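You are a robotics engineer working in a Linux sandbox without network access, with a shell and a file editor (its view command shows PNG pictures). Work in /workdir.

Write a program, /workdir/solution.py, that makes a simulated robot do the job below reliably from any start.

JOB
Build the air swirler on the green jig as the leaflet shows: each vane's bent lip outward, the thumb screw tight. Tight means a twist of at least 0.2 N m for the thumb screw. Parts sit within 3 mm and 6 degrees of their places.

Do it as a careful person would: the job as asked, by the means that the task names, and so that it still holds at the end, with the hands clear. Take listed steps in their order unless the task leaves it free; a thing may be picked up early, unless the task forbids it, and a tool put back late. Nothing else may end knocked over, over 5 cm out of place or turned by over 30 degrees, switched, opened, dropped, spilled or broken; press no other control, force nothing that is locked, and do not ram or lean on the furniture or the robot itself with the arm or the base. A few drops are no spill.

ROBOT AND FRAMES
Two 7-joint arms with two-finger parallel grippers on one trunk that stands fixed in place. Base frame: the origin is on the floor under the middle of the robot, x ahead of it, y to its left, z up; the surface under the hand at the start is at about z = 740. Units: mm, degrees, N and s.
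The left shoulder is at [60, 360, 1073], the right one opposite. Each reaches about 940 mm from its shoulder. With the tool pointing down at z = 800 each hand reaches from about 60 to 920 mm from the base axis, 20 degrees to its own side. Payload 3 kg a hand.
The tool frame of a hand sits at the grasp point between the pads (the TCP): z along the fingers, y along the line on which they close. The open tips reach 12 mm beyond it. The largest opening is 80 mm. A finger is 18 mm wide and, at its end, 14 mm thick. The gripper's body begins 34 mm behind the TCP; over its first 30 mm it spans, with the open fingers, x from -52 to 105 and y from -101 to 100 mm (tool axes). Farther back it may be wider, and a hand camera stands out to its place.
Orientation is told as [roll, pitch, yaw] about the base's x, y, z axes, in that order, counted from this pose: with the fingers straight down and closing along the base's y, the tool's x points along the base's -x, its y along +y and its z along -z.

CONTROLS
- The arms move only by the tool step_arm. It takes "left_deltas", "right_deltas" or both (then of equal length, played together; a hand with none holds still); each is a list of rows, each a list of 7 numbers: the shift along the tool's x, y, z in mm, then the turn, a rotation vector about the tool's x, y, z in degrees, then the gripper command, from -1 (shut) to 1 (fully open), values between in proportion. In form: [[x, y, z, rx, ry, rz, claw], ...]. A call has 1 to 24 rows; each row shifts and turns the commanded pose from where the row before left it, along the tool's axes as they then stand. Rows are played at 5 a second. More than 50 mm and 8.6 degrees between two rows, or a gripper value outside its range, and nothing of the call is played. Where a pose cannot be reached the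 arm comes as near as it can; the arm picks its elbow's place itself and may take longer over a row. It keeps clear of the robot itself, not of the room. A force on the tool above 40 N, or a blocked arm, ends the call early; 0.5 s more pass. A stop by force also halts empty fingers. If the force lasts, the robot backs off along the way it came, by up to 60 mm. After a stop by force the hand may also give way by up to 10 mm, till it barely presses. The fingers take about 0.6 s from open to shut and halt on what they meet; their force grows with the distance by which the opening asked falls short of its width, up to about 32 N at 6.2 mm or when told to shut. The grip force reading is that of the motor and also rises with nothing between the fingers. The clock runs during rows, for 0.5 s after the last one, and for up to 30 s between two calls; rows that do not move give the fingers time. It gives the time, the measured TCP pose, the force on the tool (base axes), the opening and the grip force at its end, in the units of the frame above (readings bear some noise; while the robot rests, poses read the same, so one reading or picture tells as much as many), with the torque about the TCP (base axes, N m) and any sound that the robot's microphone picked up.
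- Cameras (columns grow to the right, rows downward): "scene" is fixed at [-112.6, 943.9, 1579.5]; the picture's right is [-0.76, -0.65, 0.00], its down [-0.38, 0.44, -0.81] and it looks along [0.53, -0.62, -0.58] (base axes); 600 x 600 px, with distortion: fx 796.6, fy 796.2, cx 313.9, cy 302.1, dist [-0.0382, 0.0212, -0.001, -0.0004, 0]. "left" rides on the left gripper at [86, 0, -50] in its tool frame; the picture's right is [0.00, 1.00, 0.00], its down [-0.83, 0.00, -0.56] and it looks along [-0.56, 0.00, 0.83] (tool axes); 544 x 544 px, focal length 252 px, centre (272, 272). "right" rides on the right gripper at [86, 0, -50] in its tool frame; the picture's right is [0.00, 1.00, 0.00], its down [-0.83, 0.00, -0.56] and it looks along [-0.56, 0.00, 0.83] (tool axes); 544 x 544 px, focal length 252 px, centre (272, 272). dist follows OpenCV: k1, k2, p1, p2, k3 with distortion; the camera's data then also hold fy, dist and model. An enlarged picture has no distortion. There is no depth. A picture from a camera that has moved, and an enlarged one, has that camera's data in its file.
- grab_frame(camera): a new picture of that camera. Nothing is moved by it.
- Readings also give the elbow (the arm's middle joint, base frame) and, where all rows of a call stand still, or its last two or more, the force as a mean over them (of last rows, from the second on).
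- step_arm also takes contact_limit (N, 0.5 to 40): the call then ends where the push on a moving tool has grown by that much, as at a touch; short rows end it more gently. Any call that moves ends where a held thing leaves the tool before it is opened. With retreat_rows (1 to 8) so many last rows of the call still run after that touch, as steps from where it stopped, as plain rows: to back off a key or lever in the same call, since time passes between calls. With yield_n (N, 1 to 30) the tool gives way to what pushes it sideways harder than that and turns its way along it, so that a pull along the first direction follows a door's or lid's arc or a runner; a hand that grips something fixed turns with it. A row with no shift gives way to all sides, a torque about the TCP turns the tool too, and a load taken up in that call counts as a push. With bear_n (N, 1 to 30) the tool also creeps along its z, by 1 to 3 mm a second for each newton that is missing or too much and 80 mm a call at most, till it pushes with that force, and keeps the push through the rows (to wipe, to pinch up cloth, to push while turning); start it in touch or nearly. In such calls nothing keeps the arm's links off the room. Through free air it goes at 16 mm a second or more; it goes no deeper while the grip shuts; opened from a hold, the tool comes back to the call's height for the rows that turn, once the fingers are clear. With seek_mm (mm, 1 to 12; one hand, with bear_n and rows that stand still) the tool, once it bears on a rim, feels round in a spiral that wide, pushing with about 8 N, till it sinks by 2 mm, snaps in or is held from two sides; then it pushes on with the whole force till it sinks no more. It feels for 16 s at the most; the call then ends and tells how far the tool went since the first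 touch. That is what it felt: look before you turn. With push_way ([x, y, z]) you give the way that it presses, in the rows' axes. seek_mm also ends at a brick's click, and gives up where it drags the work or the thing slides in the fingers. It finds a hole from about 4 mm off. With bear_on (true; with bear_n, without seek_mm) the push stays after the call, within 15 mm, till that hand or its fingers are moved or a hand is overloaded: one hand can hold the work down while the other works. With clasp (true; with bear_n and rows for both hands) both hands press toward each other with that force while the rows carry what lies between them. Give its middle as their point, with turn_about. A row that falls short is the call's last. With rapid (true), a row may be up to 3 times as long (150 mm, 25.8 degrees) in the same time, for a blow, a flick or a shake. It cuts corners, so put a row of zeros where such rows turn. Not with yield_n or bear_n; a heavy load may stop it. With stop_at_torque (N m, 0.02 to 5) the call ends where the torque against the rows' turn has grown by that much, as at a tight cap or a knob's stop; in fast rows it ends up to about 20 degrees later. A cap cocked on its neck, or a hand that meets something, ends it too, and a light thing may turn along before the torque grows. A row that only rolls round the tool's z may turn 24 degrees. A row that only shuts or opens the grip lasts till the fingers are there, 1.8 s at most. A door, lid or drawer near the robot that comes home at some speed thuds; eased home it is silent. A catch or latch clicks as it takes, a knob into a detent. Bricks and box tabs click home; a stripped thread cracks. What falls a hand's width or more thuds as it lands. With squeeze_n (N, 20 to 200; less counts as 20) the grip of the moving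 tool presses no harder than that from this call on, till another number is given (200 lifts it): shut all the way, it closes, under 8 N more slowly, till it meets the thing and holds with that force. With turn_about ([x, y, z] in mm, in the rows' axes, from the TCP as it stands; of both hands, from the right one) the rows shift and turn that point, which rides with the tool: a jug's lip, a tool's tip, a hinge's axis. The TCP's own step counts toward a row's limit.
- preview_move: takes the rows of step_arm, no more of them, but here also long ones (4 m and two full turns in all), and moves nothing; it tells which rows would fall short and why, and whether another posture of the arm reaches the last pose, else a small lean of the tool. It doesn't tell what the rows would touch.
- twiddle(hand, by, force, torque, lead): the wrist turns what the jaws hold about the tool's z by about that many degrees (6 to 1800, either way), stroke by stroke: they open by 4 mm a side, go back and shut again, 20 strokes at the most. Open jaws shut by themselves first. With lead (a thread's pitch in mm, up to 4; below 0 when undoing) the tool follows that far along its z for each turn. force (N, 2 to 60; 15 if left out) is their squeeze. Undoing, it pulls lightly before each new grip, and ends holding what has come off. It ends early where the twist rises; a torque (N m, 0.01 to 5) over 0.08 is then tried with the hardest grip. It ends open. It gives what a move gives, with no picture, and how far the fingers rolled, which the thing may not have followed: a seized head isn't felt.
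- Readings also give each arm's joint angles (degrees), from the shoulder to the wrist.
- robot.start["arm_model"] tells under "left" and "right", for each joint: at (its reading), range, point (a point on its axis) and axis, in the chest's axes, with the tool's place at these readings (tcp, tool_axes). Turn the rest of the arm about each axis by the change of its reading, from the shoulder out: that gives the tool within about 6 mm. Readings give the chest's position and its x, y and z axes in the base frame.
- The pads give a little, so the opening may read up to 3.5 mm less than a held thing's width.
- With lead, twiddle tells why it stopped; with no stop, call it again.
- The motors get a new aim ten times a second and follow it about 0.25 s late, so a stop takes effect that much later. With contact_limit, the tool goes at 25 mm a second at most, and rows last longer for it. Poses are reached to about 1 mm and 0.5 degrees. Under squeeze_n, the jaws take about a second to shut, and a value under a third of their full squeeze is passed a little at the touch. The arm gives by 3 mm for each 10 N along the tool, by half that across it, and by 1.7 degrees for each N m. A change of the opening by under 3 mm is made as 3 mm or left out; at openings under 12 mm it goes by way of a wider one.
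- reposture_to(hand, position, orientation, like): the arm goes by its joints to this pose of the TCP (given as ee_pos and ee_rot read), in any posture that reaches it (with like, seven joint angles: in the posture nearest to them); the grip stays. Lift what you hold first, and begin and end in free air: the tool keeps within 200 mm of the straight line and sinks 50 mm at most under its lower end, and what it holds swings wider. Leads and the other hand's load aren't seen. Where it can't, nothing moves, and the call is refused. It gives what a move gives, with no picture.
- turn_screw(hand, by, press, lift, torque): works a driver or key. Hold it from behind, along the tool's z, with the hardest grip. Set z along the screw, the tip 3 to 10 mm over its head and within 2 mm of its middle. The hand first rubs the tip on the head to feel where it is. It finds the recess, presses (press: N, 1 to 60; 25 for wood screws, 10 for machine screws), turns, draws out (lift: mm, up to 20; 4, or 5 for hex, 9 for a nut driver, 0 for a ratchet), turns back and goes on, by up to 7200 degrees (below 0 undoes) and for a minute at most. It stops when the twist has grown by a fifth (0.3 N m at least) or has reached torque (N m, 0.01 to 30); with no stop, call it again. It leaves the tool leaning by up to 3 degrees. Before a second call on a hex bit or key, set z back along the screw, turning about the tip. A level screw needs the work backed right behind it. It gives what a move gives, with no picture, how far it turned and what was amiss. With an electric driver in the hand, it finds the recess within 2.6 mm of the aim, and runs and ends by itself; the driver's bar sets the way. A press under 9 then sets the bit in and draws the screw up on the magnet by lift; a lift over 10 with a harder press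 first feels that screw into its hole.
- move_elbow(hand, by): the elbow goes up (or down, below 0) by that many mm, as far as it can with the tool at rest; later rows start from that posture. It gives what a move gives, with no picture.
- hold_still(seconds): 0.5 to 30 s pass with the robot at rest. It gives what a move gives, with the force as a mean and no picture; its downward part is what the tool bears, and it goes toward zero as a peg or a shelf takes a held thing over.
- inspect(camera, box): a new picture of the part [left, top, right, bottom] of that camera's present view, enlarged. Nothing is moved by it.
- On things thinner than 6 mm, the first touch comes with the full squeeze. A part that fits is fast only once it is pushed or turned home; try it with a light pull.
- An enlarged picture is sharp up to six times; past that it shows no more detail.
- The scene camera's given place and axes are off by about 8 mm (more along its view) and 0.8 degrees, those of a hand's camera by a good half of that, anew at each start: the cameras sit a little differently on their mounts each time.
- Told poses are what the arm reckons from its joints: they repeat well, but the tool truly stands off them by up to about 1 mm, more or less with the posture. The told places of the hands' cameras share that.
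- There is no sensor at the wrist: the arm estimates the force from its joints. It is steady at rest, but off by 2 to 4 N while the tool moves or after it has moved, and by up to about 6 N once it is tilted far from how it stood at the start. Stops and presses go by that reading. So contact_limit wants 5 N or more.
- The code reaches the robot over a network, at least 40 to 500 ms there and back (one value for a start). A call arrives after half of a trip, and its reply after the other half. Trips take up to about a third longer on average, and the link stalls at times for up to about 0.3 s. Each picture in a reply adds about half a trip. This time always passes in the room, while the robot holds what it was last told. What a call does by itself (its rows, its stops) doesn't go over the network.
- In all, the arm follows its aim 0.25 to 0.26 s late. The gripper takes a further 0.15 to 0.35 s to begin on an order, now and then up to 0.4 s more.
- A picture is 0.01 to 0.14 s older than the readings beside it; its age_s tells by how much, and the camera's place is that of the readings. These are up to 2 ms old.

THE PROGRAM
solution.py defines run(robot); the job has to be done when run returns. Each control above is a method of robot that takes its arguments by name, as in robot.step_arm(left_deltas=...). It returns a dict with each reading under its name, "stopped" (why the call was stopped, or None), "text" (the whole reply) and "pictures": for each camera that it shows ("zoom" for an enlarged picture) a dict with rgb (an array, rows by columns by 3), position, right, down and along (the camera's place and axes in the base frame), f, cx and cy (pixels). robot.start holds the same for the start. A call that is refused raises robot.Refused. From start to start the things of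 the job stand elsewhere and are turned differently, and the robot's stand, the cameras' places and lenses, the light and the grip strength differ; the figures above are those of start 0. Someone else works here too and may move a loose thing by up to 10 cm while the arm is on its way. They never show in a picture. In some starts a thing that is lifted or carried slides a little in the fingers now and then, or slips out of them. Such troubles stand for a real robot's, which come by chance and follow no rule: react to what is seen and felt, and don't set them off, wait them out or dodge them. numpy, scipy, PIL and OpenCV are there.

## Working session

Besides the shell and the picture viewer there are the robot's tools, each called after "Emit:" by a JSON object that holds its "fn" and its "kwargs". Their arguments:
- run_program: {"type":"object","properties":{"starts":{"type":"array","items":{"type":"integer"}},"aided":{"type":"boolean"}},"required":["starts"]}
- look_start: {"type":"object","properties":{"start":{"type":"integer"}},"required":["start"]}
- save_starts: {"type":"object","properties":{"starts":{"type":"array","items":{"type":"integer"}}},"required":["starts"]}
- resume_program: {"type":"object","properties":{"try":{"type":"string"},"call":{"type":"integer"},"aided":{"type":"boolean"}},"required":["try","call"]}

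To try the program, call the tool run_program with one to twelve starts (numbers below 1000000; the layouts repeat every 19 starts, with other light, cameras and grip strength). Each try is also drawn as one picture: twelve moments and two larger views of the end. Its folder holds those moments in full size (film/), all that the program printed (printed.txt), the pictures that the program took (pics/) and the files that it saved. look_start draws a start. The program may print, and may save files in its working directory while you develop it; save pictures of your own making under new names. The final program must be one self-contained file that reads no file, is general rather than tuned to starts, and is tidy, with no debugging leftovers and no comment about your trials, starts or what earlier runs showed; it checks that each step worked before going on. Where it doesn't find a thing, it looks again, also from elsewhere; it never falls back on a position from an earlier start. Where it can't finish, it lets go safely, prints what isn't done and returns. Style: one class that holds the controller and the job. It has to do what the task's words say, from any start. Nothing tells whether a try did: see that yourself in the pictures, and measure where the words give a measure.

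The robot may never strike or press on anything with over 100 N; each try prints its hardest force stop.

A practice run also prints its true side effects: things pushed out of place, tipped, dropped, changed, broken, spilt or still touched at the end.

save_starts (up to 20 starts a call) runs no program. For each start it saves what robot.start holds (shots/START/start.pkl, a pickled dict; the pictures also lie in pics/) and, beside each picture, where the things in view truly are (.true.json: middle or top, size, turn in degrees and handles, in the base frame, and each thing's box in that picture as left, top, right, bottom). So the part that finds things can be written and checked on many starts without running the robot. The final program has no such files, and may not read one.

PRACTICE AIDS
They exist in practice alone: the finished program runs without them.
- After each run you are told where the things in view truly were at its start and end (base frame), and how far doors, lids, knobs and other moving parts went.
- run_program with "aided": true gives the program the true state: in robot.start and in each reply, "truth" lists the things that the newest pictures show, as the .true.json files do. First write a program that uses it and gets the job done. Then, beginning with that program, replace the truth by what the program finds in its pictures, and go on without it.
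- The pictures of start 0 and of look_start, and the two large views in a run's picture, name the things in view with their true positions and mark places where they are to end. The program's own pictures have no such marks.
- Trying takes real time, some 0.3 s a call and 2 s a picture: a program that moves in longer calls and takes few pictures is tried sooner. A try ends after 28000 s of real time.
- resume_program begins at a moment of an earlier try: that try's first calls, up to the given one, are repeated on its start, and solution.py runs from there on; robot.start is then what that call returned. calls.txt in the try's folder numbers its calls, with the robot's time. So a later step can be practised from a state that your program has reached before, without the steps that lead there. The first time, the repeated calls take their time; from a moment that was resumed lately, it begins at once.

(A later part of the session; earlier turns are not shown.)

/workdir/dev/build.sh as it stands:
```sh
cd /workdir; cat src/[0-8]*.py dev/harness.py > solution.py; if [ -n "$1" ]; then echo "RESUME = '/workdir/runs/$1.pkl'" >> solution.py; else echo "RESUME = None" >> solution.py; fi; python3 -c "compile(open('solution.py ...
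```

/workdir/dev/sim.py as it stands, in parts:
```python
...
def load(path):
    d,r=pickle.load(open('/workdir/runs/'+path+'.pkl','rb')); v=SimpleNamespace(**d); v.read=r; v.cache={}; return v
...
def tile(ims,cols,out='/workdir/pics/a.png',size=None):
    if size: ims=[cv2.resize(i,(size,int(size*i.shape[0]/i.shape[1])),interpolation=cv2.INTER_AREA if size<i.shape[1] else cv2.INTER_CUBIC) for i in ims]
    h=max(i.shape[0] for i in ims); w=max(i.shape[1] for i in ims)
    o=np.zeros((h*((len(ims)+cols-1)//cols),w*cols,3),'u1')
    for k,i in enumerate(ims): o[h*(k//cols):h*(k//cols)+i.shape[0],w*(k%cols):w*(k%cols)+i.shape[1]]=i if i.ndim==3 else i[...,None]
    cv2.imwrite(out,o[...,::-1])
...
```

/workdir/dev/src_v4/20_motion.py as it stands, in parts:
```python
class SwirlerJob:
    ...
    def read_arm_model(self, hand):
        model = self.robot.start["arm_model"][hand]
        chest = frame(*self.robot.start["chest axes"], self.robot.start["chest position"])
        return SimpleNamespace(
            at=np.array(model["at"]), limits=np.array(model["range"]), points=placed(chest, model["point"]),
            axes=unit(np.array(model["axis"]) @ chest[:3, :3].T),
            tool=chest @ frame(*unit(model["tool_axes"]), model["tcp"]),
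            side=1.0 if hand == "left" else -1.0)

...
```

Emit:
{"fn": "run_program", "kwargs": {"starts": [164,165,166,167,168,169,170,171,172,173,174,175]}}

```text
start 164: the program ran to its end; ended at 661 s after 271 calls; force stops 0; side effects: none; picture: runs/044_start164/film.png
truly, at the start (base frame, mm): back plate middle [508.0, 184.0, 773.0], turned -173.0 degrees; swirl vane middle [514.0, -172.0, 769.0], turned -13.0 degrees; swirl vane middle [506.0, -207.0, 769.0], turned -13.0 degrees; swirl vane middle [498.0, -242.0, 769.0], turned -13.0 degrees; swirl vane middle [490.0, -278.0, 769.0], turned -13.0 degrees; swirl vane middle [482.0, -313.0, 769.0], turned -13.0 degrees; swirl vane middle [474.0, -348.0, 769.0], turned -13.0 degrees; shroud plate middle [626.0, 394.0, 747.0], turned 100.0 degrees; flame cone middle [698.0, -391.0, 750.0], turned 149.0 degrees; thumb screw middle [769.0, -186.0, 754.0], turned 64.0 degrees; vane comb middle [490.0, -262.0, 745.0], turned -103.0 degrees; screw block middle [720.0, -300.0, 754.0], turned -90.0 degrees
truly, at the end (base frame, mm): back plate middle [650.0, -30.0, 785.0], turned 150.0 degrees; swirl vane middle [609.0, -26.0, 781.0], turned -141.0 degrees; swirl vane middle [667.0, -68.0, 781.0], turned -21.0 degrees; swirl vane middle [626.0, -64.0, 781.0], turned -81.0 degrees; swirl vane middle [674.0, 3.0, 781.0], turned 99.0 degrees; swirl vane middle [692.0, -35.0, 781.0], turned 39.0 degrees; swirl vane middle [633.0, 8.0, 781.0], turned 159.0 degrees; shroud plate middle [650.0, -30.0, 806.0], turned 90.0 degrees; flame cone middle [650.0, -30.0, 824.0], turned 176.0 degrees; thumb screw middle [650.0, -30.0, 826.0], turned 96.0 degrees; screw block middle [720.0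, -300.0, 754.0], turned -90.0 degrees; parts bin middle [940.0, 440.0, 800.0], turned -87.0 degrees; vane comb middle [490.0, -262.0, 745.0], turned -103.0 degrees; parts bin middle [940.0, -500.0, 800.0], turned -94.0 degrees

start 165: the program ran to its end; ended at 700 s after 278 calls; force stops 0; side effects: none; picture: runs/044_start165/film.png
truly, at the start (base frame, mm): back plate middle [815.0, 274.0, 773.0], turned 94.0 degrees; swirl vane middle [678.0, -110.0, 769.0], turned 1.0 degrees; swirl vane middle [678.0, -146.0, 769.0], turned 1.0 degrees; swirl vane middle [679.0, -182.0, 769.0], turned 1.0 degrees; swirl vane middle [679.0, -218.0, 769.0], turned 1.0 degrees; swirl vane middle [680.0, -254.0, 769.0], turned 1.0 degrees; swirl vane middle [680.0, -290.0, 769.0], turned 1.0 degrees; shroud plate middle [721.0, 467.0, 747.0], turned -136.0 degrees; flame cone middle [887.0, -95.0, 750.0], turned 155.0 degrees; thumb screw middle [612.0, 60.0, 754.0], turned 57.0 degrees; vane comb middle [675.0, -203.0, 745.0], turned -89.0 degrees
truly, at the end (base frame, mm): back plate middle [750.0, 70.0, 785.0], turned 89.0 degrees; swirl vane middle [791.0, 65.0, 781.0], turned 40.0 degrees; swirl vane middle [774.0, 103.0, 781.0], turned 101.0 degrees; swirl vane middle [709.0, 74.0, 781.0], turned -140.0 degrees; swirl vane middle [767.0, 32.0, 781.0], turned -21.0 degrees; swirl vane middle [726.0, 36.0, 781.0], turned -80.0 degrees; swirl vane middle [733.0, 108.0, 781.0], turned 159.0 degrees; shroud plate middle [750.0, 70.0, 806.0], turned -151.0 degrees; flame cone middle [750.0, 70.0, 824.0], turned 109.0 degrees; thumb screw middle [750.0, 70.0, 826.0], turned 38.0 degrees; vane comb middle [675.0, -203.0, 745.0], turned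 -89.0 degrees; screw block middle [820.0, -200.0, 754.0], turned -90.0 degrees; parts bin middle [1040.0, -400.0, 800.0], turned -94.0 degrees

start 166: the program ran to its end; ended at 682 s after 316 calls; force stops 0; side effects: none; picture: runs/044_start166/film.png
truly, at the start (base frame, mm): back plate middle [536.0, 267.0, 773.0], turned -158.0 degrees; swirl vane middle [484.0, -88.0, 769.0], turned 1.0 degrees; swirl vane middle [485.0, -124.0, 769.0], turned 1.0 degrees; swirl vane middle [485.0, -160.0, 769.0], turned 1.0 degrees; swirl vane middle [485.0, -196.0, 769.0], turned 1.0 degrees; swirl vane middle [486.0, -232.0, 769.0], turned 1.0 degrees; swirl vane middle [486.0, -268.0, 769.0], turned 1.0 degrees; shroud plate middle [649.0, 476.0, 747.0], turned 152.0 degrees; flame cone middle [744.0, -202.0, 750.0], turned 158.0 degrees; thumb screw middle [593.0, -354.0, 754.0], turned -3.0 degrees; vane comb middle [482.0, -181.0, 745.0], turned -89.0 degrees; screw block middle [670.0, -200.0, 754.0], turned -90.0 degrees; swirler leaflet middle [909.0, 151.0, 873.0], turned -91.0 degrees
truly, at the end (base frame, mm): back plate middle [600.0, 70.0, 785.0], turned -150.0 degrees; swirl vane middle [559.0, 74.0, 781.0], turned -140.0 degrees; swirl vane middle [617.0, 32.0, 781.0], turned -20.0 degrees; swirl vane middle [576.0, 36.0, 781.0], turned -80.0 degrees; swirl vane middle [624.0, 103.0, 781.0], turned 100.0 degrees; swirl vane middle [641.0, 65.0, 781.0], turned 40.0 degrees; swirl vane middle [583.0, 108.0, 781.0], turned 160.0 degrees; shroud plate middle [600.0, 69.0, 806.0], turned 90.0 degrees; flame cone middle [600.0, 70.0, 824.0], turned 173.0 degrees; thumb screw middle [600.0, 70.0, 826.0], turned 96.0 degrees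; parts bin middle [890.0, -400.0, 800.0], turned -94.0 degrees; screw block middle [670.0, -200.0, 754.0], turned -90.0 degrees; parts bin middle [890.0, 540.0, 800.0], turned -87.0 degrees; swirler leaflet middle [909.0, 151.0, 873.0], turned -91.0 degrees; vane comb middle [482.0, -182.0, 745.0], turned -89.0 degrees
Setback: the fingers did not get hold of the shroud plate

start 167: the program ran to its end; ended at 621 s after 277 calls; force stops 0; side effects: none; picture: runs/044_start167/film.png
truly, at the start (base frame, mm): back plate middle [528.0, 300.0, 773.0], turned -178.0 degrees; swirl vane middle [575.0, -52.0, 769.0], turned 10.0 degrees; swirl vane middle [581.0, -87.0, 769.0], turned 10.0 degrees; swirl vane middle [587.0, -123.0, 769.0], turned 10.0 degrees; swirl vane middle [593.0, -158.0, 769.0], turned 10.0 degrees; swirl vane middle [599.0, -194.0, 769.0], turned 10.0 degrees; swirl vane middle [605.0, -229.0, 769.0], turned 10.0 degrees; shroud plate middle [612.0, 521.0, 747.0], turned -3.0 degrees; flame cone middle [791.0, -185.0, 750.0], turned 34.0 degrees; thumb screw middle [699.0, 217.0, 754.0], turned 107.0 degrees; vane comb middle [587.0, -144.0, 745.0], turned -80.0 degrees; screw block middle [670.0, -150.0, 754.0], turned -90.0 degrees; swirler leaflet middle [872.0, 154.0, 873.0], turned -96.0 degrees
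truly, at the end (base frame, mm): back plate middle [600.0, 120.0, 785.0], turned 150.0 degrees; swirl vane middle [559.0, 124.0, 781.0], turned -140.0 degrees; swirl vane middle [618.0, 82.0, 781.0], turned -20.0 degrees; swirl vane middle [577.0, 86.0, 781.0], turned -80.0 degrees; swirl vane middle [624.0, 154.0, 781.0], turned 100.0 degrees; swirl vane middle [642.0, 116.0, 781.0], turned 40.0 degrees; swirl vane middle [583.0, 157.0, 781.0], turned 160.0 degrees; shroud plate middle [600.0, 120.0, 806.0], turned -30.0 degrees; flame cone middle [600.0, 120.0, 824.0], turned 169.0 degrees; thumb screw middle [600.0, 120.0, 826.0], turned 131.0 degrees; parts bin middle [890.0, -350.0, 800.0], turned -94.0 degrees; swirler leaflet middle [872.0, 154.0, 873.0], turned -96.0 degrees; screw block middle [670.0, -150.0, 754.0], turned -90.0 degrees; parts bin middle [890.0, 590.0, 800.0], turned -87.0 degrees; vane comb middle [587.0, -144.0, 745.0], turned -80.0 degrees

start 168: the program ran to its end; ended at 1051 s after 452 calls; force stops 0; side effects: none; picture: runs/044_start168/film.png
truly, at the start (base frame, mm): back plate middle [619.0, 318.0, 773.0], turned 39.0 degrees; swirl vane middle [528.0, 28.0, 769.0], turned 38.0 degrees; swirl vane middle [550.0, -1.0, 769.0], turned 38.0 degrees; swirl vane middle [572.0, -29.0, 769.0], turned 38.0 degrees; swirl vane middle [594.0, -58.0, 769.0], turned 38.0 degrees; swirl vane middle [616.0, -86.0, 769.0], turned 38.0 degrees; swirl vane middle [638.0, -115.0, 769.0], turned 38.0 degrees; shroud plate middle [647.0, 537.0, 747.0], turned 137.0 degrees; flame cone middle [604.0, 168.0, 750.0], turned 20.0 degrees; thumb screw middle [619.0, -276.0, 754.0], turned 65.0 degrees; screw block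 middle [770.0, -200.0, 754.0], turned -90.0 degrees; vane comb middle [582.0, -48.0, 745.0], turned -52.0 degrees
truly, at the end (base frame, mm): back plate middle [700.0, 70.0, 785.0], turned 29.0 degrees; swirl vane middle [676.0, 37.0, 781.0], turned -81.0 degrees; swirl vane middle [683.0, 107.0, 781.0], turned 160.0 degrees; swirl vane middle [741.0, 65.0, 781.0], turned 40.0 degrees; swirl vane middle [717.0, 32.0, 781.0], turned -21.0 degrees; swirl vane middle [659.0, 74.0, 781.0], turned -140.0 degrees; shroud plate middle [700.0, 70.0, 806.0], turned 89.0 degrees; flame cone middle [700.0, 70.0, 824.0], turned 5.0 degrees; thumb screw middle [700.0, 70.0, 826.0], turned 87.0 degrees; screw block middle [770.0, -200.0, 754.0], turned -90.0 degrees; parts bin middle [990.0, -400.0, 800.0], turned -94.0 degrees; parts bin middle [990.0, 540.0, 800.0], turned -87.0 degrees; swirler leaflet middle [926.0, 82.0, 873.0], turned -72.0 degrees
Setback: the thumb screw is not where it was
Setback: the thumb screw is not where it was

start 169: the program ran to its end; ended at 1213 s after 586 calls; force stops 0; side effects: none; picture: runs/044_start169/film.png
truly, at the start (base frame, mm): back plate middle [753.0, 236.0, 773.0], turned 46.0 degrees; swirl vane middle [533.0, -68.0, 769.0], turned 12.0 degrees; swirl vane middle [541.0, -103.0, 769.0], turned 12.0 degrees; swirl vane middle [548.0, -139.0, 769.0], turned 12.0 degrees; swirl vane middle [555.0, -174.0, 769.0], turned 12.0 degrees; swirl vane middle [563.0, -209.0, 769.0], turned 12.0 degrees; swirl vane middle [570.0, -244.0, 769.0], turned 12.0 degrees; shroud plate middle [686.0, 514.0, 747.0], turned -5.0 degrees; flame cone middle [834.0, -86.0, 750.0], turned 139.0 degrees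; thumb screw middle [845.0, 50.0, 754.0], turned 49.0 degrees; vane comb middle [549.0, -160.0, 745.0], turned -78.0 degrees; screw block middle [770.0, -200.0, 754.0], turned -90.0 degrees
truly, at the end (base frame, mm): back plate middle [700.0, 70.0, 785.0], turned 29.0 degrees; swirl vane middle [659.0, 74.0, 781.0], turned -140.0 degrees; swirl vane middle [676.0, 37.0, 781.0], turned -80.0 degrees; swirl vane middle [724.0, 103.0, 781.0], turned 101.0 degrees; swirl vane middle [683.0, 107.0, 781.0], turned 160.0 degrees; swirl vane middle [741.0, 65.0, 781.0], turned 40.0 degrees; swirl vane middle [717.0, 32.0, 781.0], turned -20.0 degrees; shroud plate middle [700.0, 69.0, 806.0], turned -31.0 degrees; flame cone middle [700.0, 69.0, 824.0], turned 126.0 degrees; thumb screw middle [700.0, 70.0, 826.0], turned 17.0 degrees; screw block middle [770.0, -200.0, 754.0], turned -90.0 degrees; parts bin middle [990.0, -400.0, 800.0], turned -94.0 degrees; vane comb middle [549.0, -161.0, 745.0], turned -79.0 degrees; parts bin middle [990.0, 540.0, 800.0], turned -87.0 degrees
Setback: the vane 2 slipped out of the fingers
Setback: the vane 3 slipped out of the fingers
Setback: the vane 3 slipped out of the fingers
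Setback: the fingers did not get hold of the flame cone
Setback: the thumb screw slipped out of the fingers

start 170: the program ran to its end; ended at 733 s after 329 calls; force stops 0; side effects: none; picture: runs/044_start170/film.png
truly, at the start (base frame, mm): back plate middle [502.0, 157.0, 773.0], turned 45.0 degrees; swirl vane middle [580.0, 1.0, 769.0], turned -30.0 degrees; swirl vane middle [562.0, -30.0, 769.0], turned -30.0 degrees; swirl vane middle [544.0, -61.0, 769.0], turned -30.0 degrees; swirl vane middle [526.0, -92.0, 769.0], turned -30.0 degrees; swirl vane middle [507.0, -124.0, 769.0], turned -30.0 degrees; swirl vane middle [489.0, -155.0, 769.0], turned -30.0 degrees; shroud plate middle [655.0, 420.0, 747.0], turned -147.0 degrees; flame cone middle [832.0, 79.0, 750.0], turned -71.0 degrees; thumb screw middle [794.0, -39.0, 754.0], turned -171.0 degrees; screw block middle [770.0, -150.0, 754.0], turned -90.0 degrees; vane comb middle [530.0, -78.0, 745.0], turned -120.0 degrees
truly, at the end (base frame, mm): back plate middle [700.0, 120.0, 785.0], turned 29.0 degrees; swirl vane middle [741.0, 116.0, 781.0], turned 40.0 degrees; swirl vane middle [659.0, 124.0, 781.0], turned -140.0 degrees; swirl vane middle [717.0, 82.0, 781.0], turned -20.0 degrees; swirl vane middle [676.0, 86.0, 781.0], turned -80.0 degrees; swirl vane middle [724.0, 153.0, 781.0], turned 100.0 degrees; swirl vane middle [683.0, 157.0, 781.0], turned 160.0 degrees; shroud plate middle [700.0, 119.0, 806.0], turned 149.0 degrees; flame cone middle [700.0, 120.0, 824.0], turned -91.0 degrees; thumb screw middle [700.0, 120.0, 826.0], turned 123.0 degrees; screw block middle [770.0, -150.0, 754.0], turned -90.0 degrees; parts bin middle [990.0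, -350.0, 800.0], turned -94.0 degrees
Setback: the thumb screw is not where it was

start 171: the program ran to its end; ended at 655 s after 285 calls; force stops 0; side effects: none; picture: runs/044_start171/film.png
truly, at the start (base frame, mm): back plate middle [502.0, 136.0, 773.0], turned 143.0 degrees; swirl vane middle [482.0, -108.0, 769.0], turned 25.0 degrees; swirl vane middle [497.0, -141.0, 769.0], turned 25.0 degrees; swirl vane middle [513.0, -174.0, 769.0], turned 25.0 degrees; swirl vane middle [528.0, -206.0, 769.0], turned 25.0 degrees; swirl vane middle [543.0, -239.0, 769.0], turned 25.0 degrees; swirl vane middle [559.0, -271.0, 769.0], turned 25.0 degrees; shroud plate middle [577.0, 442.0, 747.0], turned 116.0 degrees; flame cone middle [773.0, -108.0, 750.0], turned -2.0 degrees; thumb screw middle [793.0, 106.0, 754.0], turned -111.0 degrees; swirler leaflet middle [941.0, 88.0, 873.0], turned -86.0 degrees; vane comb middle [518.0, -194.0, 745.0], turned -65.0 degrees; screw block middle [720.0, -250.0, 754.0], turned -90.0 degrees
truly, at the end (base frame, mm): back plate middle [650.0, 20.0, 785.0], turned 150.0 degrees; swirl vane middle [626.0, -14.0, 781.0], turned -79.0 degrees; swirl vane middle [674.0, 54.0, 781.0], turned 101.0 degrees; swirl vane middle [633.0, 58.0, 781.0], turned 161.0 degrees; swirl vane middle [609.0, 24.0, 781.0], turned -139.0 degrees; swirl vane middle [692.0, 16.0, 781.0], turned 40.0 degrees; swirl vane middle [668.0, -17.0, 781.0], turned -20.0 degrees; shroud plate middle [650.0, 20.0, 806.0], turned 89.0 degrees; flame cone middle [650.0, 20.0, 824.0], turned 12.0 degrees; thumb screw middle [650.0, 20.0, 826.0], turned 74.0 degrees; screw block middle [720.0, -250.0, 754.0], turned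 -90.0 degrees; parts bin middle [940.0, -450.0, 800.0], turned -94.0 degrees; parts bin middle [940.0, 490.0, 800.0], turned -87.0 degrees; vane comb middle [518.0, -194.0, 745.0], turned -65.0 degrees; swirler leaflet middle [941.0, 88.0, 873.0], turned -86.0 degrees

start 172: the program ran to its end; ended at 638 s after 286 calls; force stops 0; side effects: none; picture: runs/044_start172/film.png
truly, at the start (base frame, mm): back plate middle [687.0, 299.0, 773.0], turned -76.0 degrees; swirl vane middle [548.0, -4.0, 769.0], turned -36.0 degrees; swirl vane middle [527.0, -33.0, 769.0], turned -36.0 degrees; swirl vane middle [506.0, -62.0, 769.0], turned -36.0 degrees; swirl vane middle [485.0, -91.0, 769.0], turned -36.0 degrees; swirl vane middle [464.0, -121.0, 769.0], turned -36.0 degrees; swirl vane middle [443.0, -150.0, 769.0], turned -36.0 degrees; shroud plate middle [702.0, 492.0, 747.0], turned -121.0 degrees; flame cone middle [761.0, -223.0, 750.0], turned 27.0 degrees; thumb screw middle [676.0, -84.0, 754.0], turned -96.0 degrees; screw block middle [720.0, -150.0, 754.0], turned -90.0 degrees; vane comb middle [491.0, -77.0, 745.0], turned -126.0 degrees
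truly, at the end (base frame, mm): back plate middle [650.0, 120.0, 785.0], turned -90.0 degrees; swirl vane middle [692.0, 116.0, 781.0], turned 40.0 degrees; swirl vane middle [609.0, 123.0, 781.0], turned -140.0 degrees; swirl vane middle [668.0, 82.0, 781.0], turned -20.0 degrees; swirl vane middle [627.0, 86.0, 781.0], turned -80.0 degrees; swirl vane middle [674.0, 153.0, 781.0], turned 101.0 degrees; swirl vane middle [633.0, 157.0, 781.0], turned 161.0 degrees; shroud plate middle [651.0, 120.0, 806.0], turned -151.0 degrees; flame cone middle [651.0, 119.0, 824.0], turned 102.0 degrees; thumb screw middle [650.0, 120.0, 826.0], turned 116.0 degrees; parts bin middle [940.0, -350.0, 800.0], turned -94.0 degrees; screw block middle [720.0, -150.0, 754.0], turned -90.0 degrees; parts bin middle [940.0, 590.0, 800.0], turned -87.0 degrees

start 173: the program ran to its end; ended at 657 s after 281 calls; force stops 0; side effects: none; picture: runs/044_start173/film.png
truly, at the start (base frame, mm): back plate middle [477.0, 223.0, 773.0], turned -94.0 degrees; swirl vane middle [622.0, -71.0, 769.0], turned 0.0 degrees; swirl vane middle [622.0, -107.0, 769.0], turned 0.0 degrees; swirl vane middle [622.0, -143.0, 769.0], turned 0.0 degrees; swirl vane middle [622.0, -179.0, 769.0], turned 0.0 degrees; swirl vane middle [622.0, -215.0, 769.0], turned 0.0 degrees; swirl vane middle [622.0, -251.0, 769.0], turned 0.0 degrees; shroud plate middle [671.0, 460.0, 747.0], turned 146.0 degrees; flame cone middle [537.0, 25.0, 750.0], turned 60.0 degrees; thumb screw middle [785.0, -270.0, 754.0], turned -139.0 degrees; vane comb middle [618.0, -163.0, 745.0], turned -90.0 degrees; screw block middle [770.0, -200.0, 754.0], turned -90.0 degrees; swirler leaflet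 middle [945.0, 125.0, 873.0], turned -79.0 degrees
truly, at the end (base frame, mm): back plate middle [700.0, 70.0, 785.0], turned -91.0 degrees; swirl vane middle [659.0, 74.0, 781.0], turned -140.0 degrees; swirl vane middle [683.0, 107.0, 781.0], turned 160.0 degrees; swirl vane middle [741.0, 65.0, 781.0], turned 40.0 degrees; swirl vane middle [724.0, 103.0, 781.0], turned 100.0 degrees; swirl vane middle [676.0, 36.0, 781.0], turned -80.0 degrees; swirl vane middle [717.0, 32.0, 781.0], turned -20.0 degrees; shroud plate middle [700.0, 69.0, 806.0], turned 89.0 degrees; flame cone middle [700.0, 70.0, 824.0], turned 59.0 degrees; thumb screw middle [700.0, 70.0, 826.0], turned 79.0 degrees; screw block middle [770.0, -200.0, 754.0], turned -90.0 degrees; vane comb middle [618.0, -163.0, 745.0], turned -90.0 degrees; parts bin middle [990.0, -400.0, 800.0], turned -94.0 degrees; swirler leaflet middle [945.0, 125.0, 873.0], turned -79.0 degrees; parts bin middle [990.0, 540.0, 800.0], turned -87.0 degrees

start 174: the program ran to its end; ended at 634 s after 295 calls; force stops 0; side effects: none; picture: runs/044_start174/film.png
truly, at the start (base frame, mm): back plate middle [744.0, 212.0, 773.0], turned -78.0 degrees; swirl vane middle [653.0, -132.0, 769.0], turned 16.0 degrees; swirl vane middle [663.0, -167.0, 769.0], turned 16.0 degrees; swirl vane middle [673.0, -201.0, 769.0], turned 16.0 degrees; swirl vane middle [683.0, -236.0, 769.0], turned 16.0 degrees; swirl vane middle [693.0, -271.0, 769.0], turned 16.0 degrees; swirl vane middle [703.0, -305.0, 769.0], turned 16.0 degrees; shroud plate middle [781.0, 438.0, 747.0], turned 48.0 degrees; flame cone middle [610.0, 64.0, 750.0], turned 116.0 degrees; thumb screw middle [676.0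, -56.0, 754.0], turned 92.0 degrees; vane comb middle [675.0, -223.0, 745.0], turned -74.0 degrees; screw block middle [820.0, -250.0, 754.0], turned -90.0 degrees; swirler leaflet middle [1017.0, 115.0, 873.0], turned -88.0 degrees
truly, at the end (base frame, mm): back plate middle [750.0, 20.0, 785.0], turned -90.0 degrees; swirl vane middle [774.0, 54.0, 781.0], turned 101.0 degrees; swirl vane middle [709.0, 24.0, 781.0], turned -140.0 degrees; swirl vane middle [726.0, -13.0, 781.0], turned -80.0 degrees; swirl vane middle [768.0, -17.0, 781.0], turned -19.0 degrees; swirl vane middle [732.0, 58.0, 781.0], turned 160.0 degrees; swirl vane middle [792.0, 17.0, 781.0], turned 41.0 degrees; shroud plate middle [750.0, 20.0, 806.0], turned 30.0 degrees; flame cone middle [750.0, 20.0, 824.0], turned 100.0 degrees; thumb screw middle [750.0, 20.0, 826.0], turned 97.0 degrees; vane comb middle [675.0, -223.0, 745.0], turned -74.0 degrees; screw block middle [820.0, -250.0, 754.0], turned -90.0 degrees

start 175: the program ran to its end; ended at 3572 s after 1756 calls; force stops 0; side effects: none; picture: runs/044_start175/film.png
truly, at the start (base frame, mm): back plate middle [594.0, 153.0, 773.0], turned 92.0 degrees; swirl vane middle [725.0, -65.0, 769.0], turned -8.0 degrees; swirl vane middle [720.0, -100.0, 769.0], turned -8.0 degrees; swirl vane middle [715.0, -136.0, 769.0], turned -8.0 degrees; swirl vane middle [710.0, -172.0, 769.0], turned -8.0 degrees; swirl vane middle [705.0, -207.0, 769.0], turned -8.0 degrees; swirl vane middle [699.0, -243.0, 769.0], turned -8.0 degrees; shroud plate middle [829.0, 415.0, 747.0], turned -124.0 degrees; flame cone middle [833.0, 243.0, 750.0], turned -128.0 degrees; thumb screw middle [910.0, -128.0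, 754.0], turned -30.0 degrees; vane comb middle [708.0, -156.0, 745.0], turned -98.0 degrees; screw block middle [870.0, -200.0, 754.0], turned -90.0 degrees
truly, at the end (base frame, mm): back plate middle [800.0, 70.0, 785.0], turned 90.0 degrees; swirl vane middle [825.0, 104.0, 781.0], turned 101.0 degrees; swirl vane middle [842.0, 66.0, 781.0], turned 40.0 degrees; swirl vane middle [760.0, 74.0, 781.0], turned -140.0 degrees; swirl vane middle [818.0, 33.0, 781.0], turned -20.0 degrees; swirl vane middle [777.0, 37.0, 781.0], turned -80.0 degrees; swirl vane middle [784.0, 107.0, 781.0], turned 160.0 degrees; shroud plate middle [800.0, 70.0, 806.0], turned -90.0 degrees; flame cone middle [800.0, 71.0, 824.0], turned -142.0 degrees; thumb screw middle [965.0, -65.0, 754.0], turned -18.0 degrees; vane comb middle [708.0, -155.0, 745.0], turned -98.0 degrees; screw block middle [870.0, -200.0, 754.0], turned -90.0 degrees
Setback: the thumb screw is not where it was
Setback: the thumb screw was not found
Setback: the thumb screw was not found
Setback: the thumb screw was not found
Setback: the thumb screw was not found
Setback: the thumb screw was not found
Setback: the thumb screw was not found
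Setback: the thumb screw was not found
Setback: the thumb screw was not found
Not done: thumb screw, tightening (the thumb screw was not found)
```

```bash
cd /workdir; ls runs/044_start175 runs/044_start175/film; ls runs/044_start175/pics | wc -l; head -60 runs/044_start175/calls.txt | cut -c1-150
```

```text
runs/044_start175:
calls.txt
film
film.png
pics
printed.txt
solution.py

runs/044_start175/film:
00_0s.png
01_74s.png
02_170s.png
03_338s.png
04_645s.png
05_909s.png
06_1246s.png
07_1705s.png
08_2328s.png
09_2726s.png
10_3194s.png
11_3572s.png
1538
1 1.3 s step_arm
2 4.0 s step_arm
3 4.8 s step_arm
4 7.1 s step_arm
5 9.9 s step_arm
6 11.8 s step_arm
7 11.9 s inspect
8 14.0 s step_arm
9 14.1 s inspect
10 14.3 s inspect
11 17.8 s step_arm
12 20.6 s step_arm
13 22.2 s step_arm
14 22.4 s inspect
15 24.2 s step_arm
16 24.3 s inspect
17 24.5 s inspect
18 28.3 s step_arm
19 30.6 s step_arm
20 30.7 s grab_frame
21 32.1 s inspect
22 33.3 s inspect
23 35.9 s step_arm
24 36.1 s grab_frame
25 37.0 s inspect
26 37.7 s inspect
27 38.1 s inspect
28 39.3 s inspect
29 42.1 s step_arm
30 42.3 s grab_frame
31 43.2 s inspect
32 44.0 s inspect
33 44.8 s inspect
34 47.4 s step_arm
35 47.6 s grab_frame
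36 50.9 s step_arm
37 53.4 s step_arm
38 53.5 s grab_frame
39 56.1 s step_arm
40 56.2 s grab_frame
41 59.0 s step_arm
42 59.2 s grab_frame
43 61.8 s step_arm
44 61.9 s grab_frame
45 67.6 s step_arm
46 70.7 s step_arm
47 74.0 s step_arm
48 74.1 s inspect
49 77.0 s step_arm
50 78.5 s step_arm
51 79.7 s step_arm
52 82.0 s step_arm
53 83.4 s step_arm
54 84.6 s step_arm
55 87.2 s step_arm
56 87.4 s inspect
57 89.1 s step_arm
58 90.3 s step_arm
59 91.5 s step_arm
60 94.4 s step_arm
```

View /workdir/runs/044_start175/film.png

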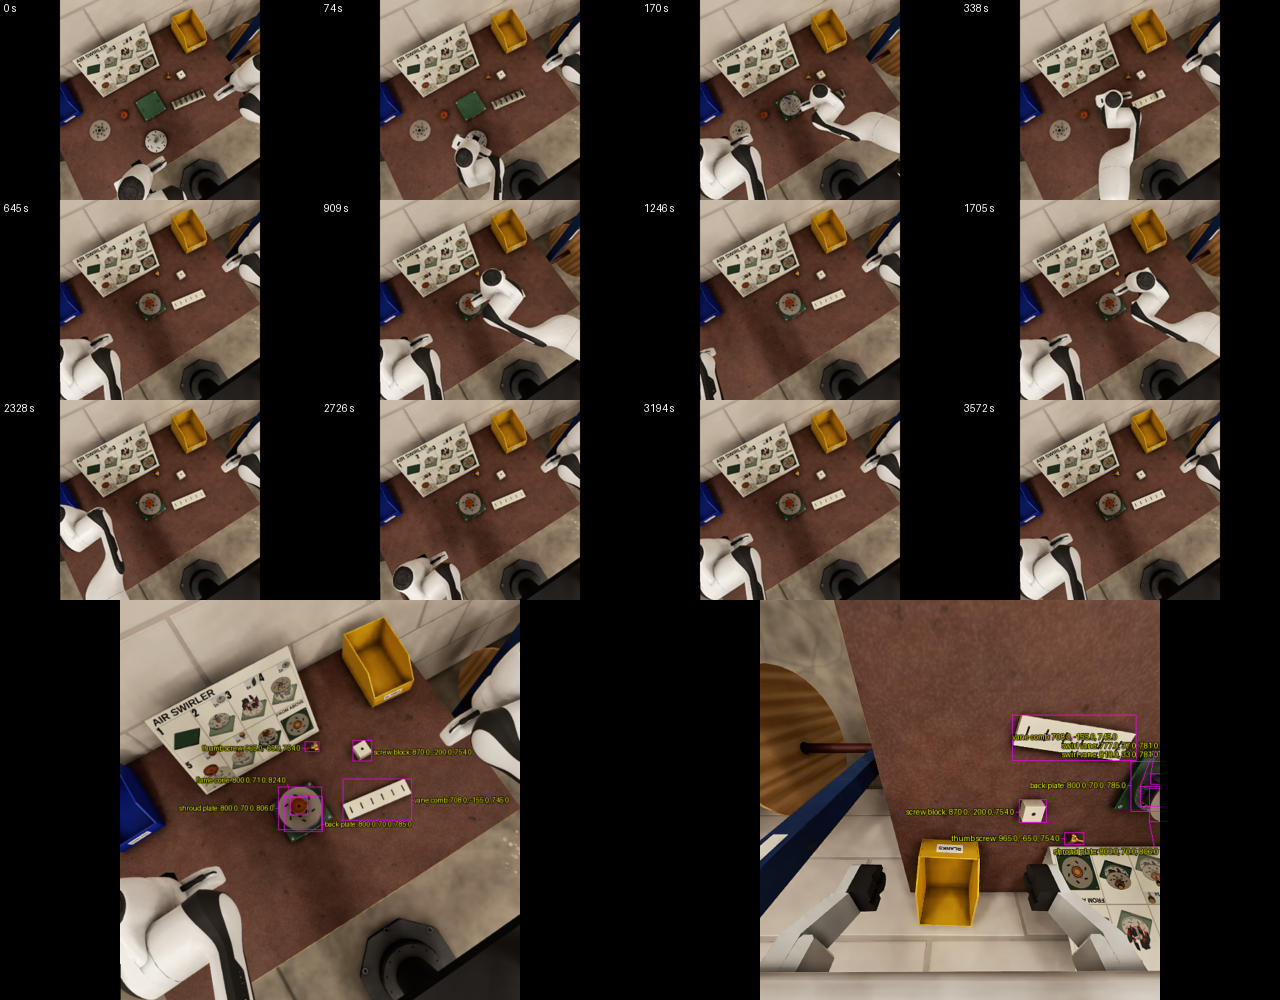

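```bash
cd /workdir; awk '$2>540 && $2<760' runs/044_start175/calls.txt | tr '\n' ';' | cut -c1-2500; echo; ls runs/044_start175/pics | grep png | sed -n 55,85p | tr '\n' ' '; cat src/25_pictures.py
```

```text
302 544.1 s step_arm;303 544.2 s inspect;304 546.7 s step_arm;305 546.8 s inspect;306 549.9 s step_arm;307 550.0 s inspect;308 552.8 s step_arm;309 552.9 s inspect;310 563.6 s step_arm;311 563.8 s inspect;312 566.2 s step_arm;313 566.4 s inspect;314 572.4 s step_arm;315 572.6 s inspect;316 575.0 s step_arm;317 575.1 s inspect;318 577.6 s step_arm;319 577.7 s inspect;320 580.1 s step_arm;321 580.2 s inspect;322 587.5 s step_arm;323 587.6 s inspect;324 590.0 s step_arm;325 590.2 s inspect;326 592.6 s step_arm;327 592.8 s inspect;328 595.2 s step_arm;329 595.3 s inspect;330 601.8 s step_arm;331 603.9 s step_arm;332 606.5 s step_arm;333 606.7 s inspect;334 609.1 s step_arm;335 609.2 s inspect;336 611.3 s step_arm;337 611.4 s inspect;338 614.2 s step_arm;339 614.4 s inspect;340 625.7 s step_arm;341 627.8 s step_arm;342 627.9 s inspect;343 630.3 s step_arm;344 630.5 s inspect;345 632.5 s step_arm;346 632.6 s inspect;347 635.0 s step_arm;348 635.2 s inspect;349 644.6 s step_arm;350 647.2 s step_arm;351 647.4 s inspect;352 649.9 s step_arm;353 650.0 s inspect;354 652.5 s step_arm;355 652.6 s inspect;356 655.0 s step_arm;357 655.2 s inspect;358 665.9 s step_arm;359 666.0 s inspect;360 668.4 s step_arm;361 668.5 s inspect;362 671.0 s step_arm;363 671.1 s inspect;364 673.5 s step_arm;365 673.6 s inspect;366 684.2 s step_arm;367 687.1 s step_arm;368 687.2 s inspect;369 689.7 s step_arm;370 689.8 s inspect;371 692.2 s step_arm;372 692.4 s inspect;373 694.8 s step_arm;374 694.9 s inspect;375 702.9 s step_arm;376 703.0 s inspect;377 705.4 s step_arm;378 705.6 s inspect;379 708.0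 s step_arm;380 708.1 s inspect;381 710.7 s step_arm;382 710.8 s inspect;383 719.4 s step_arm;384 722.5 s step_arm;385 722.6 s inspect;386 725.1 s step_arm;387 725.2 s inspect;388 727.6 s step_arm;389 727.8 s inspect;390 730.2 s step_arm;391 730.3 s inspect;392 738.2 s step_arm;393 740.9 s step_arm;394 741.0 s inspect;395 743.4 s step_arm;396 743.5 s inspect;397 746.0 s step_arm;398 746.1 s inspect;399 748.7 s step_arm;400 748.9 s inspect;401 757.7 s step_arm;402 759.8 s step_arm;

1049_zoom.png 1051_zoom.png 1053_zoom.png 1055_zoom.png 1057_zoom.png 1059_zoom.png 1061_zoom.png 1063_zoom.png 1065_zoom.png 1068_zoom.png 1070_zoom.png 1072_zoom.png 1074_zoom.png 1076_zoom.png 1078_zoom.png 1080_zoom.png 1082_zoom.png 1084_zoom.png 1086_zoom.png 1089_zoom.png 108_zoom.png 1091_zoom.png 1093_zoom.png 1095_zoom.png 1097_zoom.png 1099_zoom.png 1101_zoom.png 1103_zoom.png 1105_zoom.png 1107_zoom.png 1109_zoom.png 
    # ---------------------------------------------------------------- pictures

    def as_view(self, picture, hand):
        tool = self.tool(hand)
        return SimpleNamespace(
            rgb=np.asarray(picture["rgb"]), f=picture["f"], centre=np.array([picture["cx"], picture["cy"]]) - 0.5,
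            hand=hand, tool=tool, camera=tool @ self.mount[hand], opening=self.opening(hand), cache={})

    def snap(self, hand):
        return self.as_view(self.call("grab_frame", camera=hand)["pictures"][hand], hand)

    def zoom(self, hand, points):
        """An enlarged picture that just holds these points."""
        lens = self.lens[hand]
        local = placed(inv(self.tool(hand) @ self.mount[hand]), points)
        pixels = local[:, :2] / np.maximum(local[:, 2:], 10) * lens["f"] + [lens["cx"], lens["cy"]]
        size = lens["rgb"].shape[0]
        low, high = np.clip(pixels.min(0), 0, size), np.clip(pixels.max(0), 0, size)
        side = int(np.clip((high - low).max() + 8, size / 6, size - 2))
        corner = np.clip(np.round((low + high - side) / 2), 0, size - side).astype(int).tolist()
        reply = self.call("inspect", camera=hand, box=[*corner, corner[0] + side, corner[1] + side])
        return self.as_view(reply["pictures"]["zoom"], hand)
```

```bash
cd /workdir/dev; cat > s21.py <<'EOF'
from sim import *
import os
R='/workdir/runs/044_start175/pics/'
fs=sorted([f for f in os.listdir(R) if f.endswith('zoom.png')],key=lambda f:int(f.split('_')[0]))
fs=[f for f in fs if 290<=int(f.split('_')[0])<=330]
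print(fs)
ims=[]
for f in fs[:16]:
    im=cv2.imread(R+f)[...,::-1].copy(); d=json.load(open(R+f.replace('.png','.json')))
    cv2.putText(im,f[:3]+' '+str(np.round(d['position']).astype(int).tolist()),(5,30),0,1,(255,255,0),2); ims.append(im)
tile(ims,4,size=300)
EOF
python3 s21.py
```

```text
['298_zoom.png', '306_zoom.png', '312_zoom.png', '317_zoom.png', '319_zoom.png', '321_zoom.png', '324_zoom.png', '326_zoom.png', '328_zoom.png', '330_zoom.png']
```

View /workdir/pics/a.png

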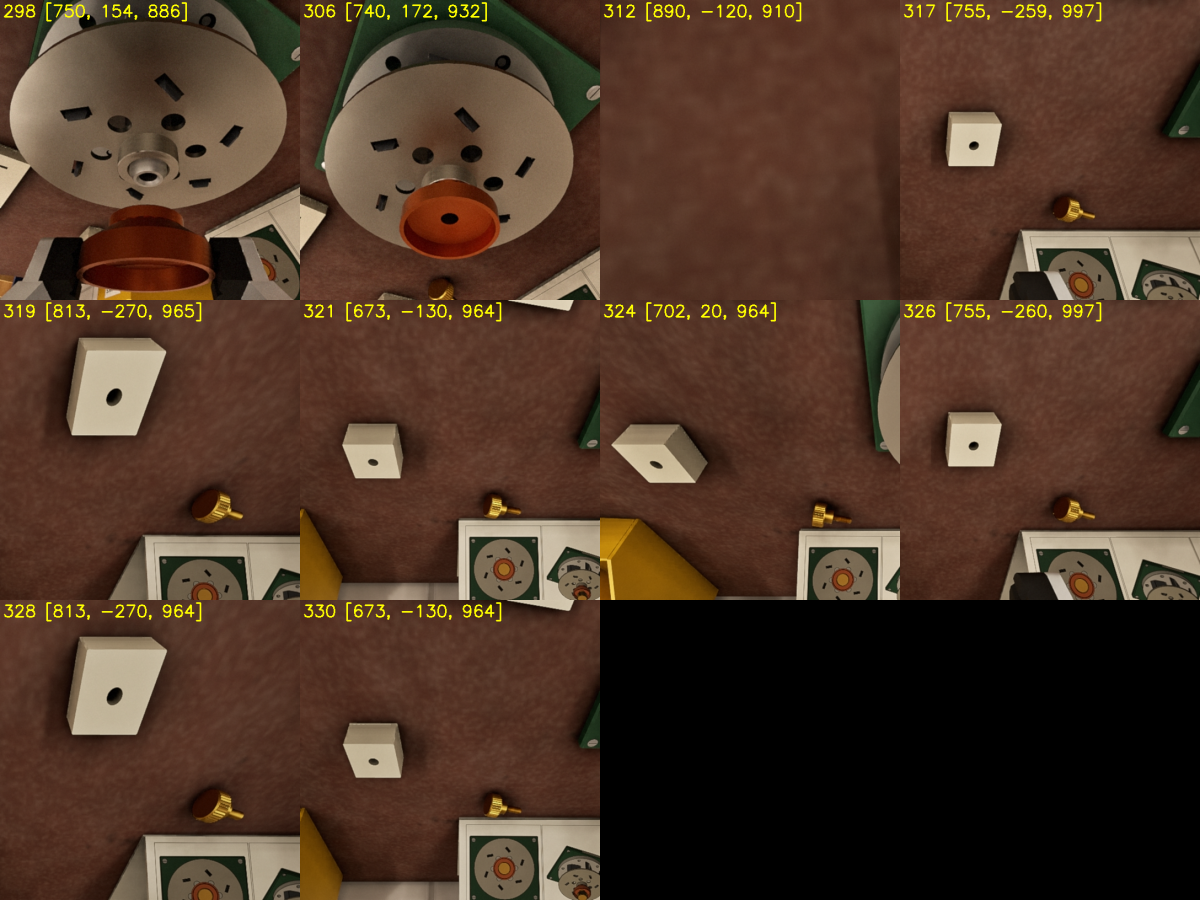

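```bash
cd /workdir; cp solution.py dev/final_044.py; sh dev/build.sh; echo 'LIMIT[0] = 560' >> solution.py; tail -30 dev/harness.py
```

```text
SwirlerJob.call = call
_offset = SwirlerJob.offset
def offset(self, *a):
    r = _offset(self, *a); log('  offset', r.round(2)); return r
SwirlerJob.offset = offset
_view = SwirlerJob.as_view
def as_view(self, *a):
    v = _view(self, *a); N[0] += 1; v.n = N[0]; v.drawn = v.rgb.copy()
    d = {k: x for k, x in vars(v).items() if k not in ('cache', 'drawn', 'around', 'on_table')}
    pickle.dump((d, dict(place=self.place, models={k: m for k, m in self.models.items() if k.startswith('bin')}, read={k: x for k, x in self.reading.items() if k != 'pictures'})), open('v%03d.pkl' % v.n, 'wb'))
    cv2.imwrite('v%03d.jpg' % v.n, v.drawn[..., ::-1]); return v
SwirlerJob.as_view = as_view
_fit = SwirlerJob.fit
def fit(self, view, name, start, *a, **k):
    pose, q = _fit(self, view, name, start, *a, **k)
    log('  fit v%d' % view.n, name, 'q%.2f' % q, 'd', X6(inv(start) @ pose), brief(pose))
    paint(view, self.models[name], pose, self.in_the_way(view, name), q)
    return pose, q
SwirlerJob.fit = fit
_mount = find_mount
def find_mount(views):
    m, q = _mount(views); log('  mount q%.2f' % q, X6(inv(MOUNT) @ m)); return m, q
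def go(job):
    RNG[0] = np.random.default_rng(int(abs(job.reading['left_ee_pos'][0] * 1000 + job.reading['right_ee_pos'][1] * 77)))
    try:
        job.build(); log('END'); print('END', job.reading['time_s'])
    except BaseException as e:
        log(traceback.format_exc()); print('CRASH', repr(e))
def run(robot):
    JOB[0] = restore(robot, RESUME) if RESUME else SwirlerJob(robot); go(JOB[0])
```

Emit:
{"fn": "run_program", "kwargs": {"starts": [175]}}

```text
start 175: the program ran to its end; ended at 579 s after 329 calls; force stops 0; side effects: none; picture: runs/045_start175/film.png
truly, at the start (base frame, mm): back plate middle [594.0, 153.0, 773.0], turned 92.0 degrees; swirl vane middle [725.0, -65.0, 769.0], turned -8.0 degrees; swirl vane middle [720.0, -100.0, 769.0], turned -8.0 degrees; swirl vane middle [715.0, -136.0, 769.0], turned -8.0 degrees; swirl vane middle [710.0, -172.0, 769.0], turned -8.0 degrees; swirl vane middle [705.0, -207.0, 769.0], turned -8.0 degrees; swirl vane middle [699.0, -243.0, 769.0], turned -8.0 degrees; shroud plate middle [829.0, 415.0, 747.0], turned -124.0 degrees; flame cone middle [833.0, 243.0, 750.0], turned -128.0 degrees; thumb screw middle [910.0, -128.0, 754.0], turned -30.0 degrees; vane comb middle [708.0, -156.0, 745.0], turned -98.0 degrees; screw block middle [870.0, -200.0, 754.0], turned -90.0 degrees
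truly, at the end (base frame, mm): back plate middle [800.0, 70.0, 785.0], turned 90.0 degrees; swirl vane middle [825.0, 104.0, 781.0], turned 101.0 degrees; swirl vane middle [842.0, 66.0, 781.0], turned 41.0 degrees; swirl vane middle [760.0, 74.0, 781.0], turned -140.0 degrees; swirl vane middle [818.0, 33.0, 781.0], turned -19.0 degrees; swirl vane middle [777.0, 37.0, 781.0], turned -80.0 degrees; swirl vane middle [784.0, 107.0, 781.0], turned 161.0 degrees; shroud plate middle [801.0, 71.0, 806.0], turned -90.0 degrees; flame cone middle [801.0, 70.0, 824.0], turned -142.0 degrees; thumb screw middle [800.0, 70.0, 834.0], turned -118.0 degrees; vane comb middle [708.0, -156.0, 745.0], turned -98.0 degrees; screw block middle [870.0, -200.0, 754.0], turned -90.0 degrees; swirler leaflet middle [1101.0, 92.0, 873.0], turned -90.0 degrees
Setback: the thumb screw does not show in its seat
CRASH Halt('time')
```

```bash
cd /workdir; grep -nE "leaflet|thumb screw|SETBACK" runs/045_start175/log.txt | cut -c1-200 | tail -50; cat runs/044_start175/pics/317_zoom.json; ls runs/045_start175/s*.pkl
```

```text
8:   35 c25   fit v11 leaflet q0.86 d 6.3 -4.5 0.4 -0.3 0.0 -0.3 <1006 90 740 h-0 l0>
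21:   41 c32   fit v17 thumb screw q0.72 d -13.9 10.1 0.4 -0.0 -0.1 -29.8 <898 -122 754 h-30 l0>
282:  470 c273 > bring thumb screw
283:  470 c273 > plan_laying thumb screw [24]
285:  470 c273 > take right thumb screw grip<-2 -1 4 h24 l37>
286:  482 c278   fit v58 thumb screw q0.83 d -2.3 0.7 0.5 0.0 -0.0 0.1 <896 -120 754 h-30 l0>
291:  492 c283 > lay right thumb screw <560 -30 754 h-45 l0>
294:  507 c290 > bring thumb screw
295:  507 c290 > take right thumb screw grip<-2 0 2 h-0 l45>
296:  511 c293   fit v60 thumb screw q0.89 d -0.9 -2.9 0.6 -0.0 0.2 -0.5 <558 -31 754 h-45 l0>
301:  520 c298 > seat right thumb screw flame cone <0 0 36 h-90 l90>
315:  543 c311   fit v62 thumb screw q0.95 d -0.7 -0.3 3.1 0.0 0.8 0.4 <801 70 850 h89 l89>
316:  543 c311 > lose thumb screw
318:  543 c311 > locate thumb screw
319:  560 c321   best v63 thumb screw q0.48 [800.8  69.6 834.7] 800.3 69.8 850.2 22.8 85.8 -23.7
320:  578 c329   best v67 thumb screw q0.51 [800.4  69.7 834.5] 800.4 69.6 850.0 23.5 87.9 -23.3
{"position": [754.6, -259.4, 996.8], "right": [-0.0004, 1.0, -0.0036], "down": [0.8259, 0.0024, 0.5638], "along": [0.5638, -0.0028, -0.8259], "f": 502.9, "cx": 25.9, "cy": 318.8, "age_s": 0.039}runs/045_start175/s0.pkl
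runs/045_start175/s125.pkl
runs/045_start175/s167.pkl
runs/045_start175/s190.pkl
runs/045_start175/s210.pkl
runs/045_start175/s230.pkl
runs/045_start175/s234.pkl
runs/045_start175/s255.pkl
runs/045_start175/s273.pkl
runs/045_start175/s290.pkl
runs/045_start175/s311.pkl
runs/045_start175/s44.pkl
runs/045_start175/s63.pkl
runs/045_start175/s84.pkl
```

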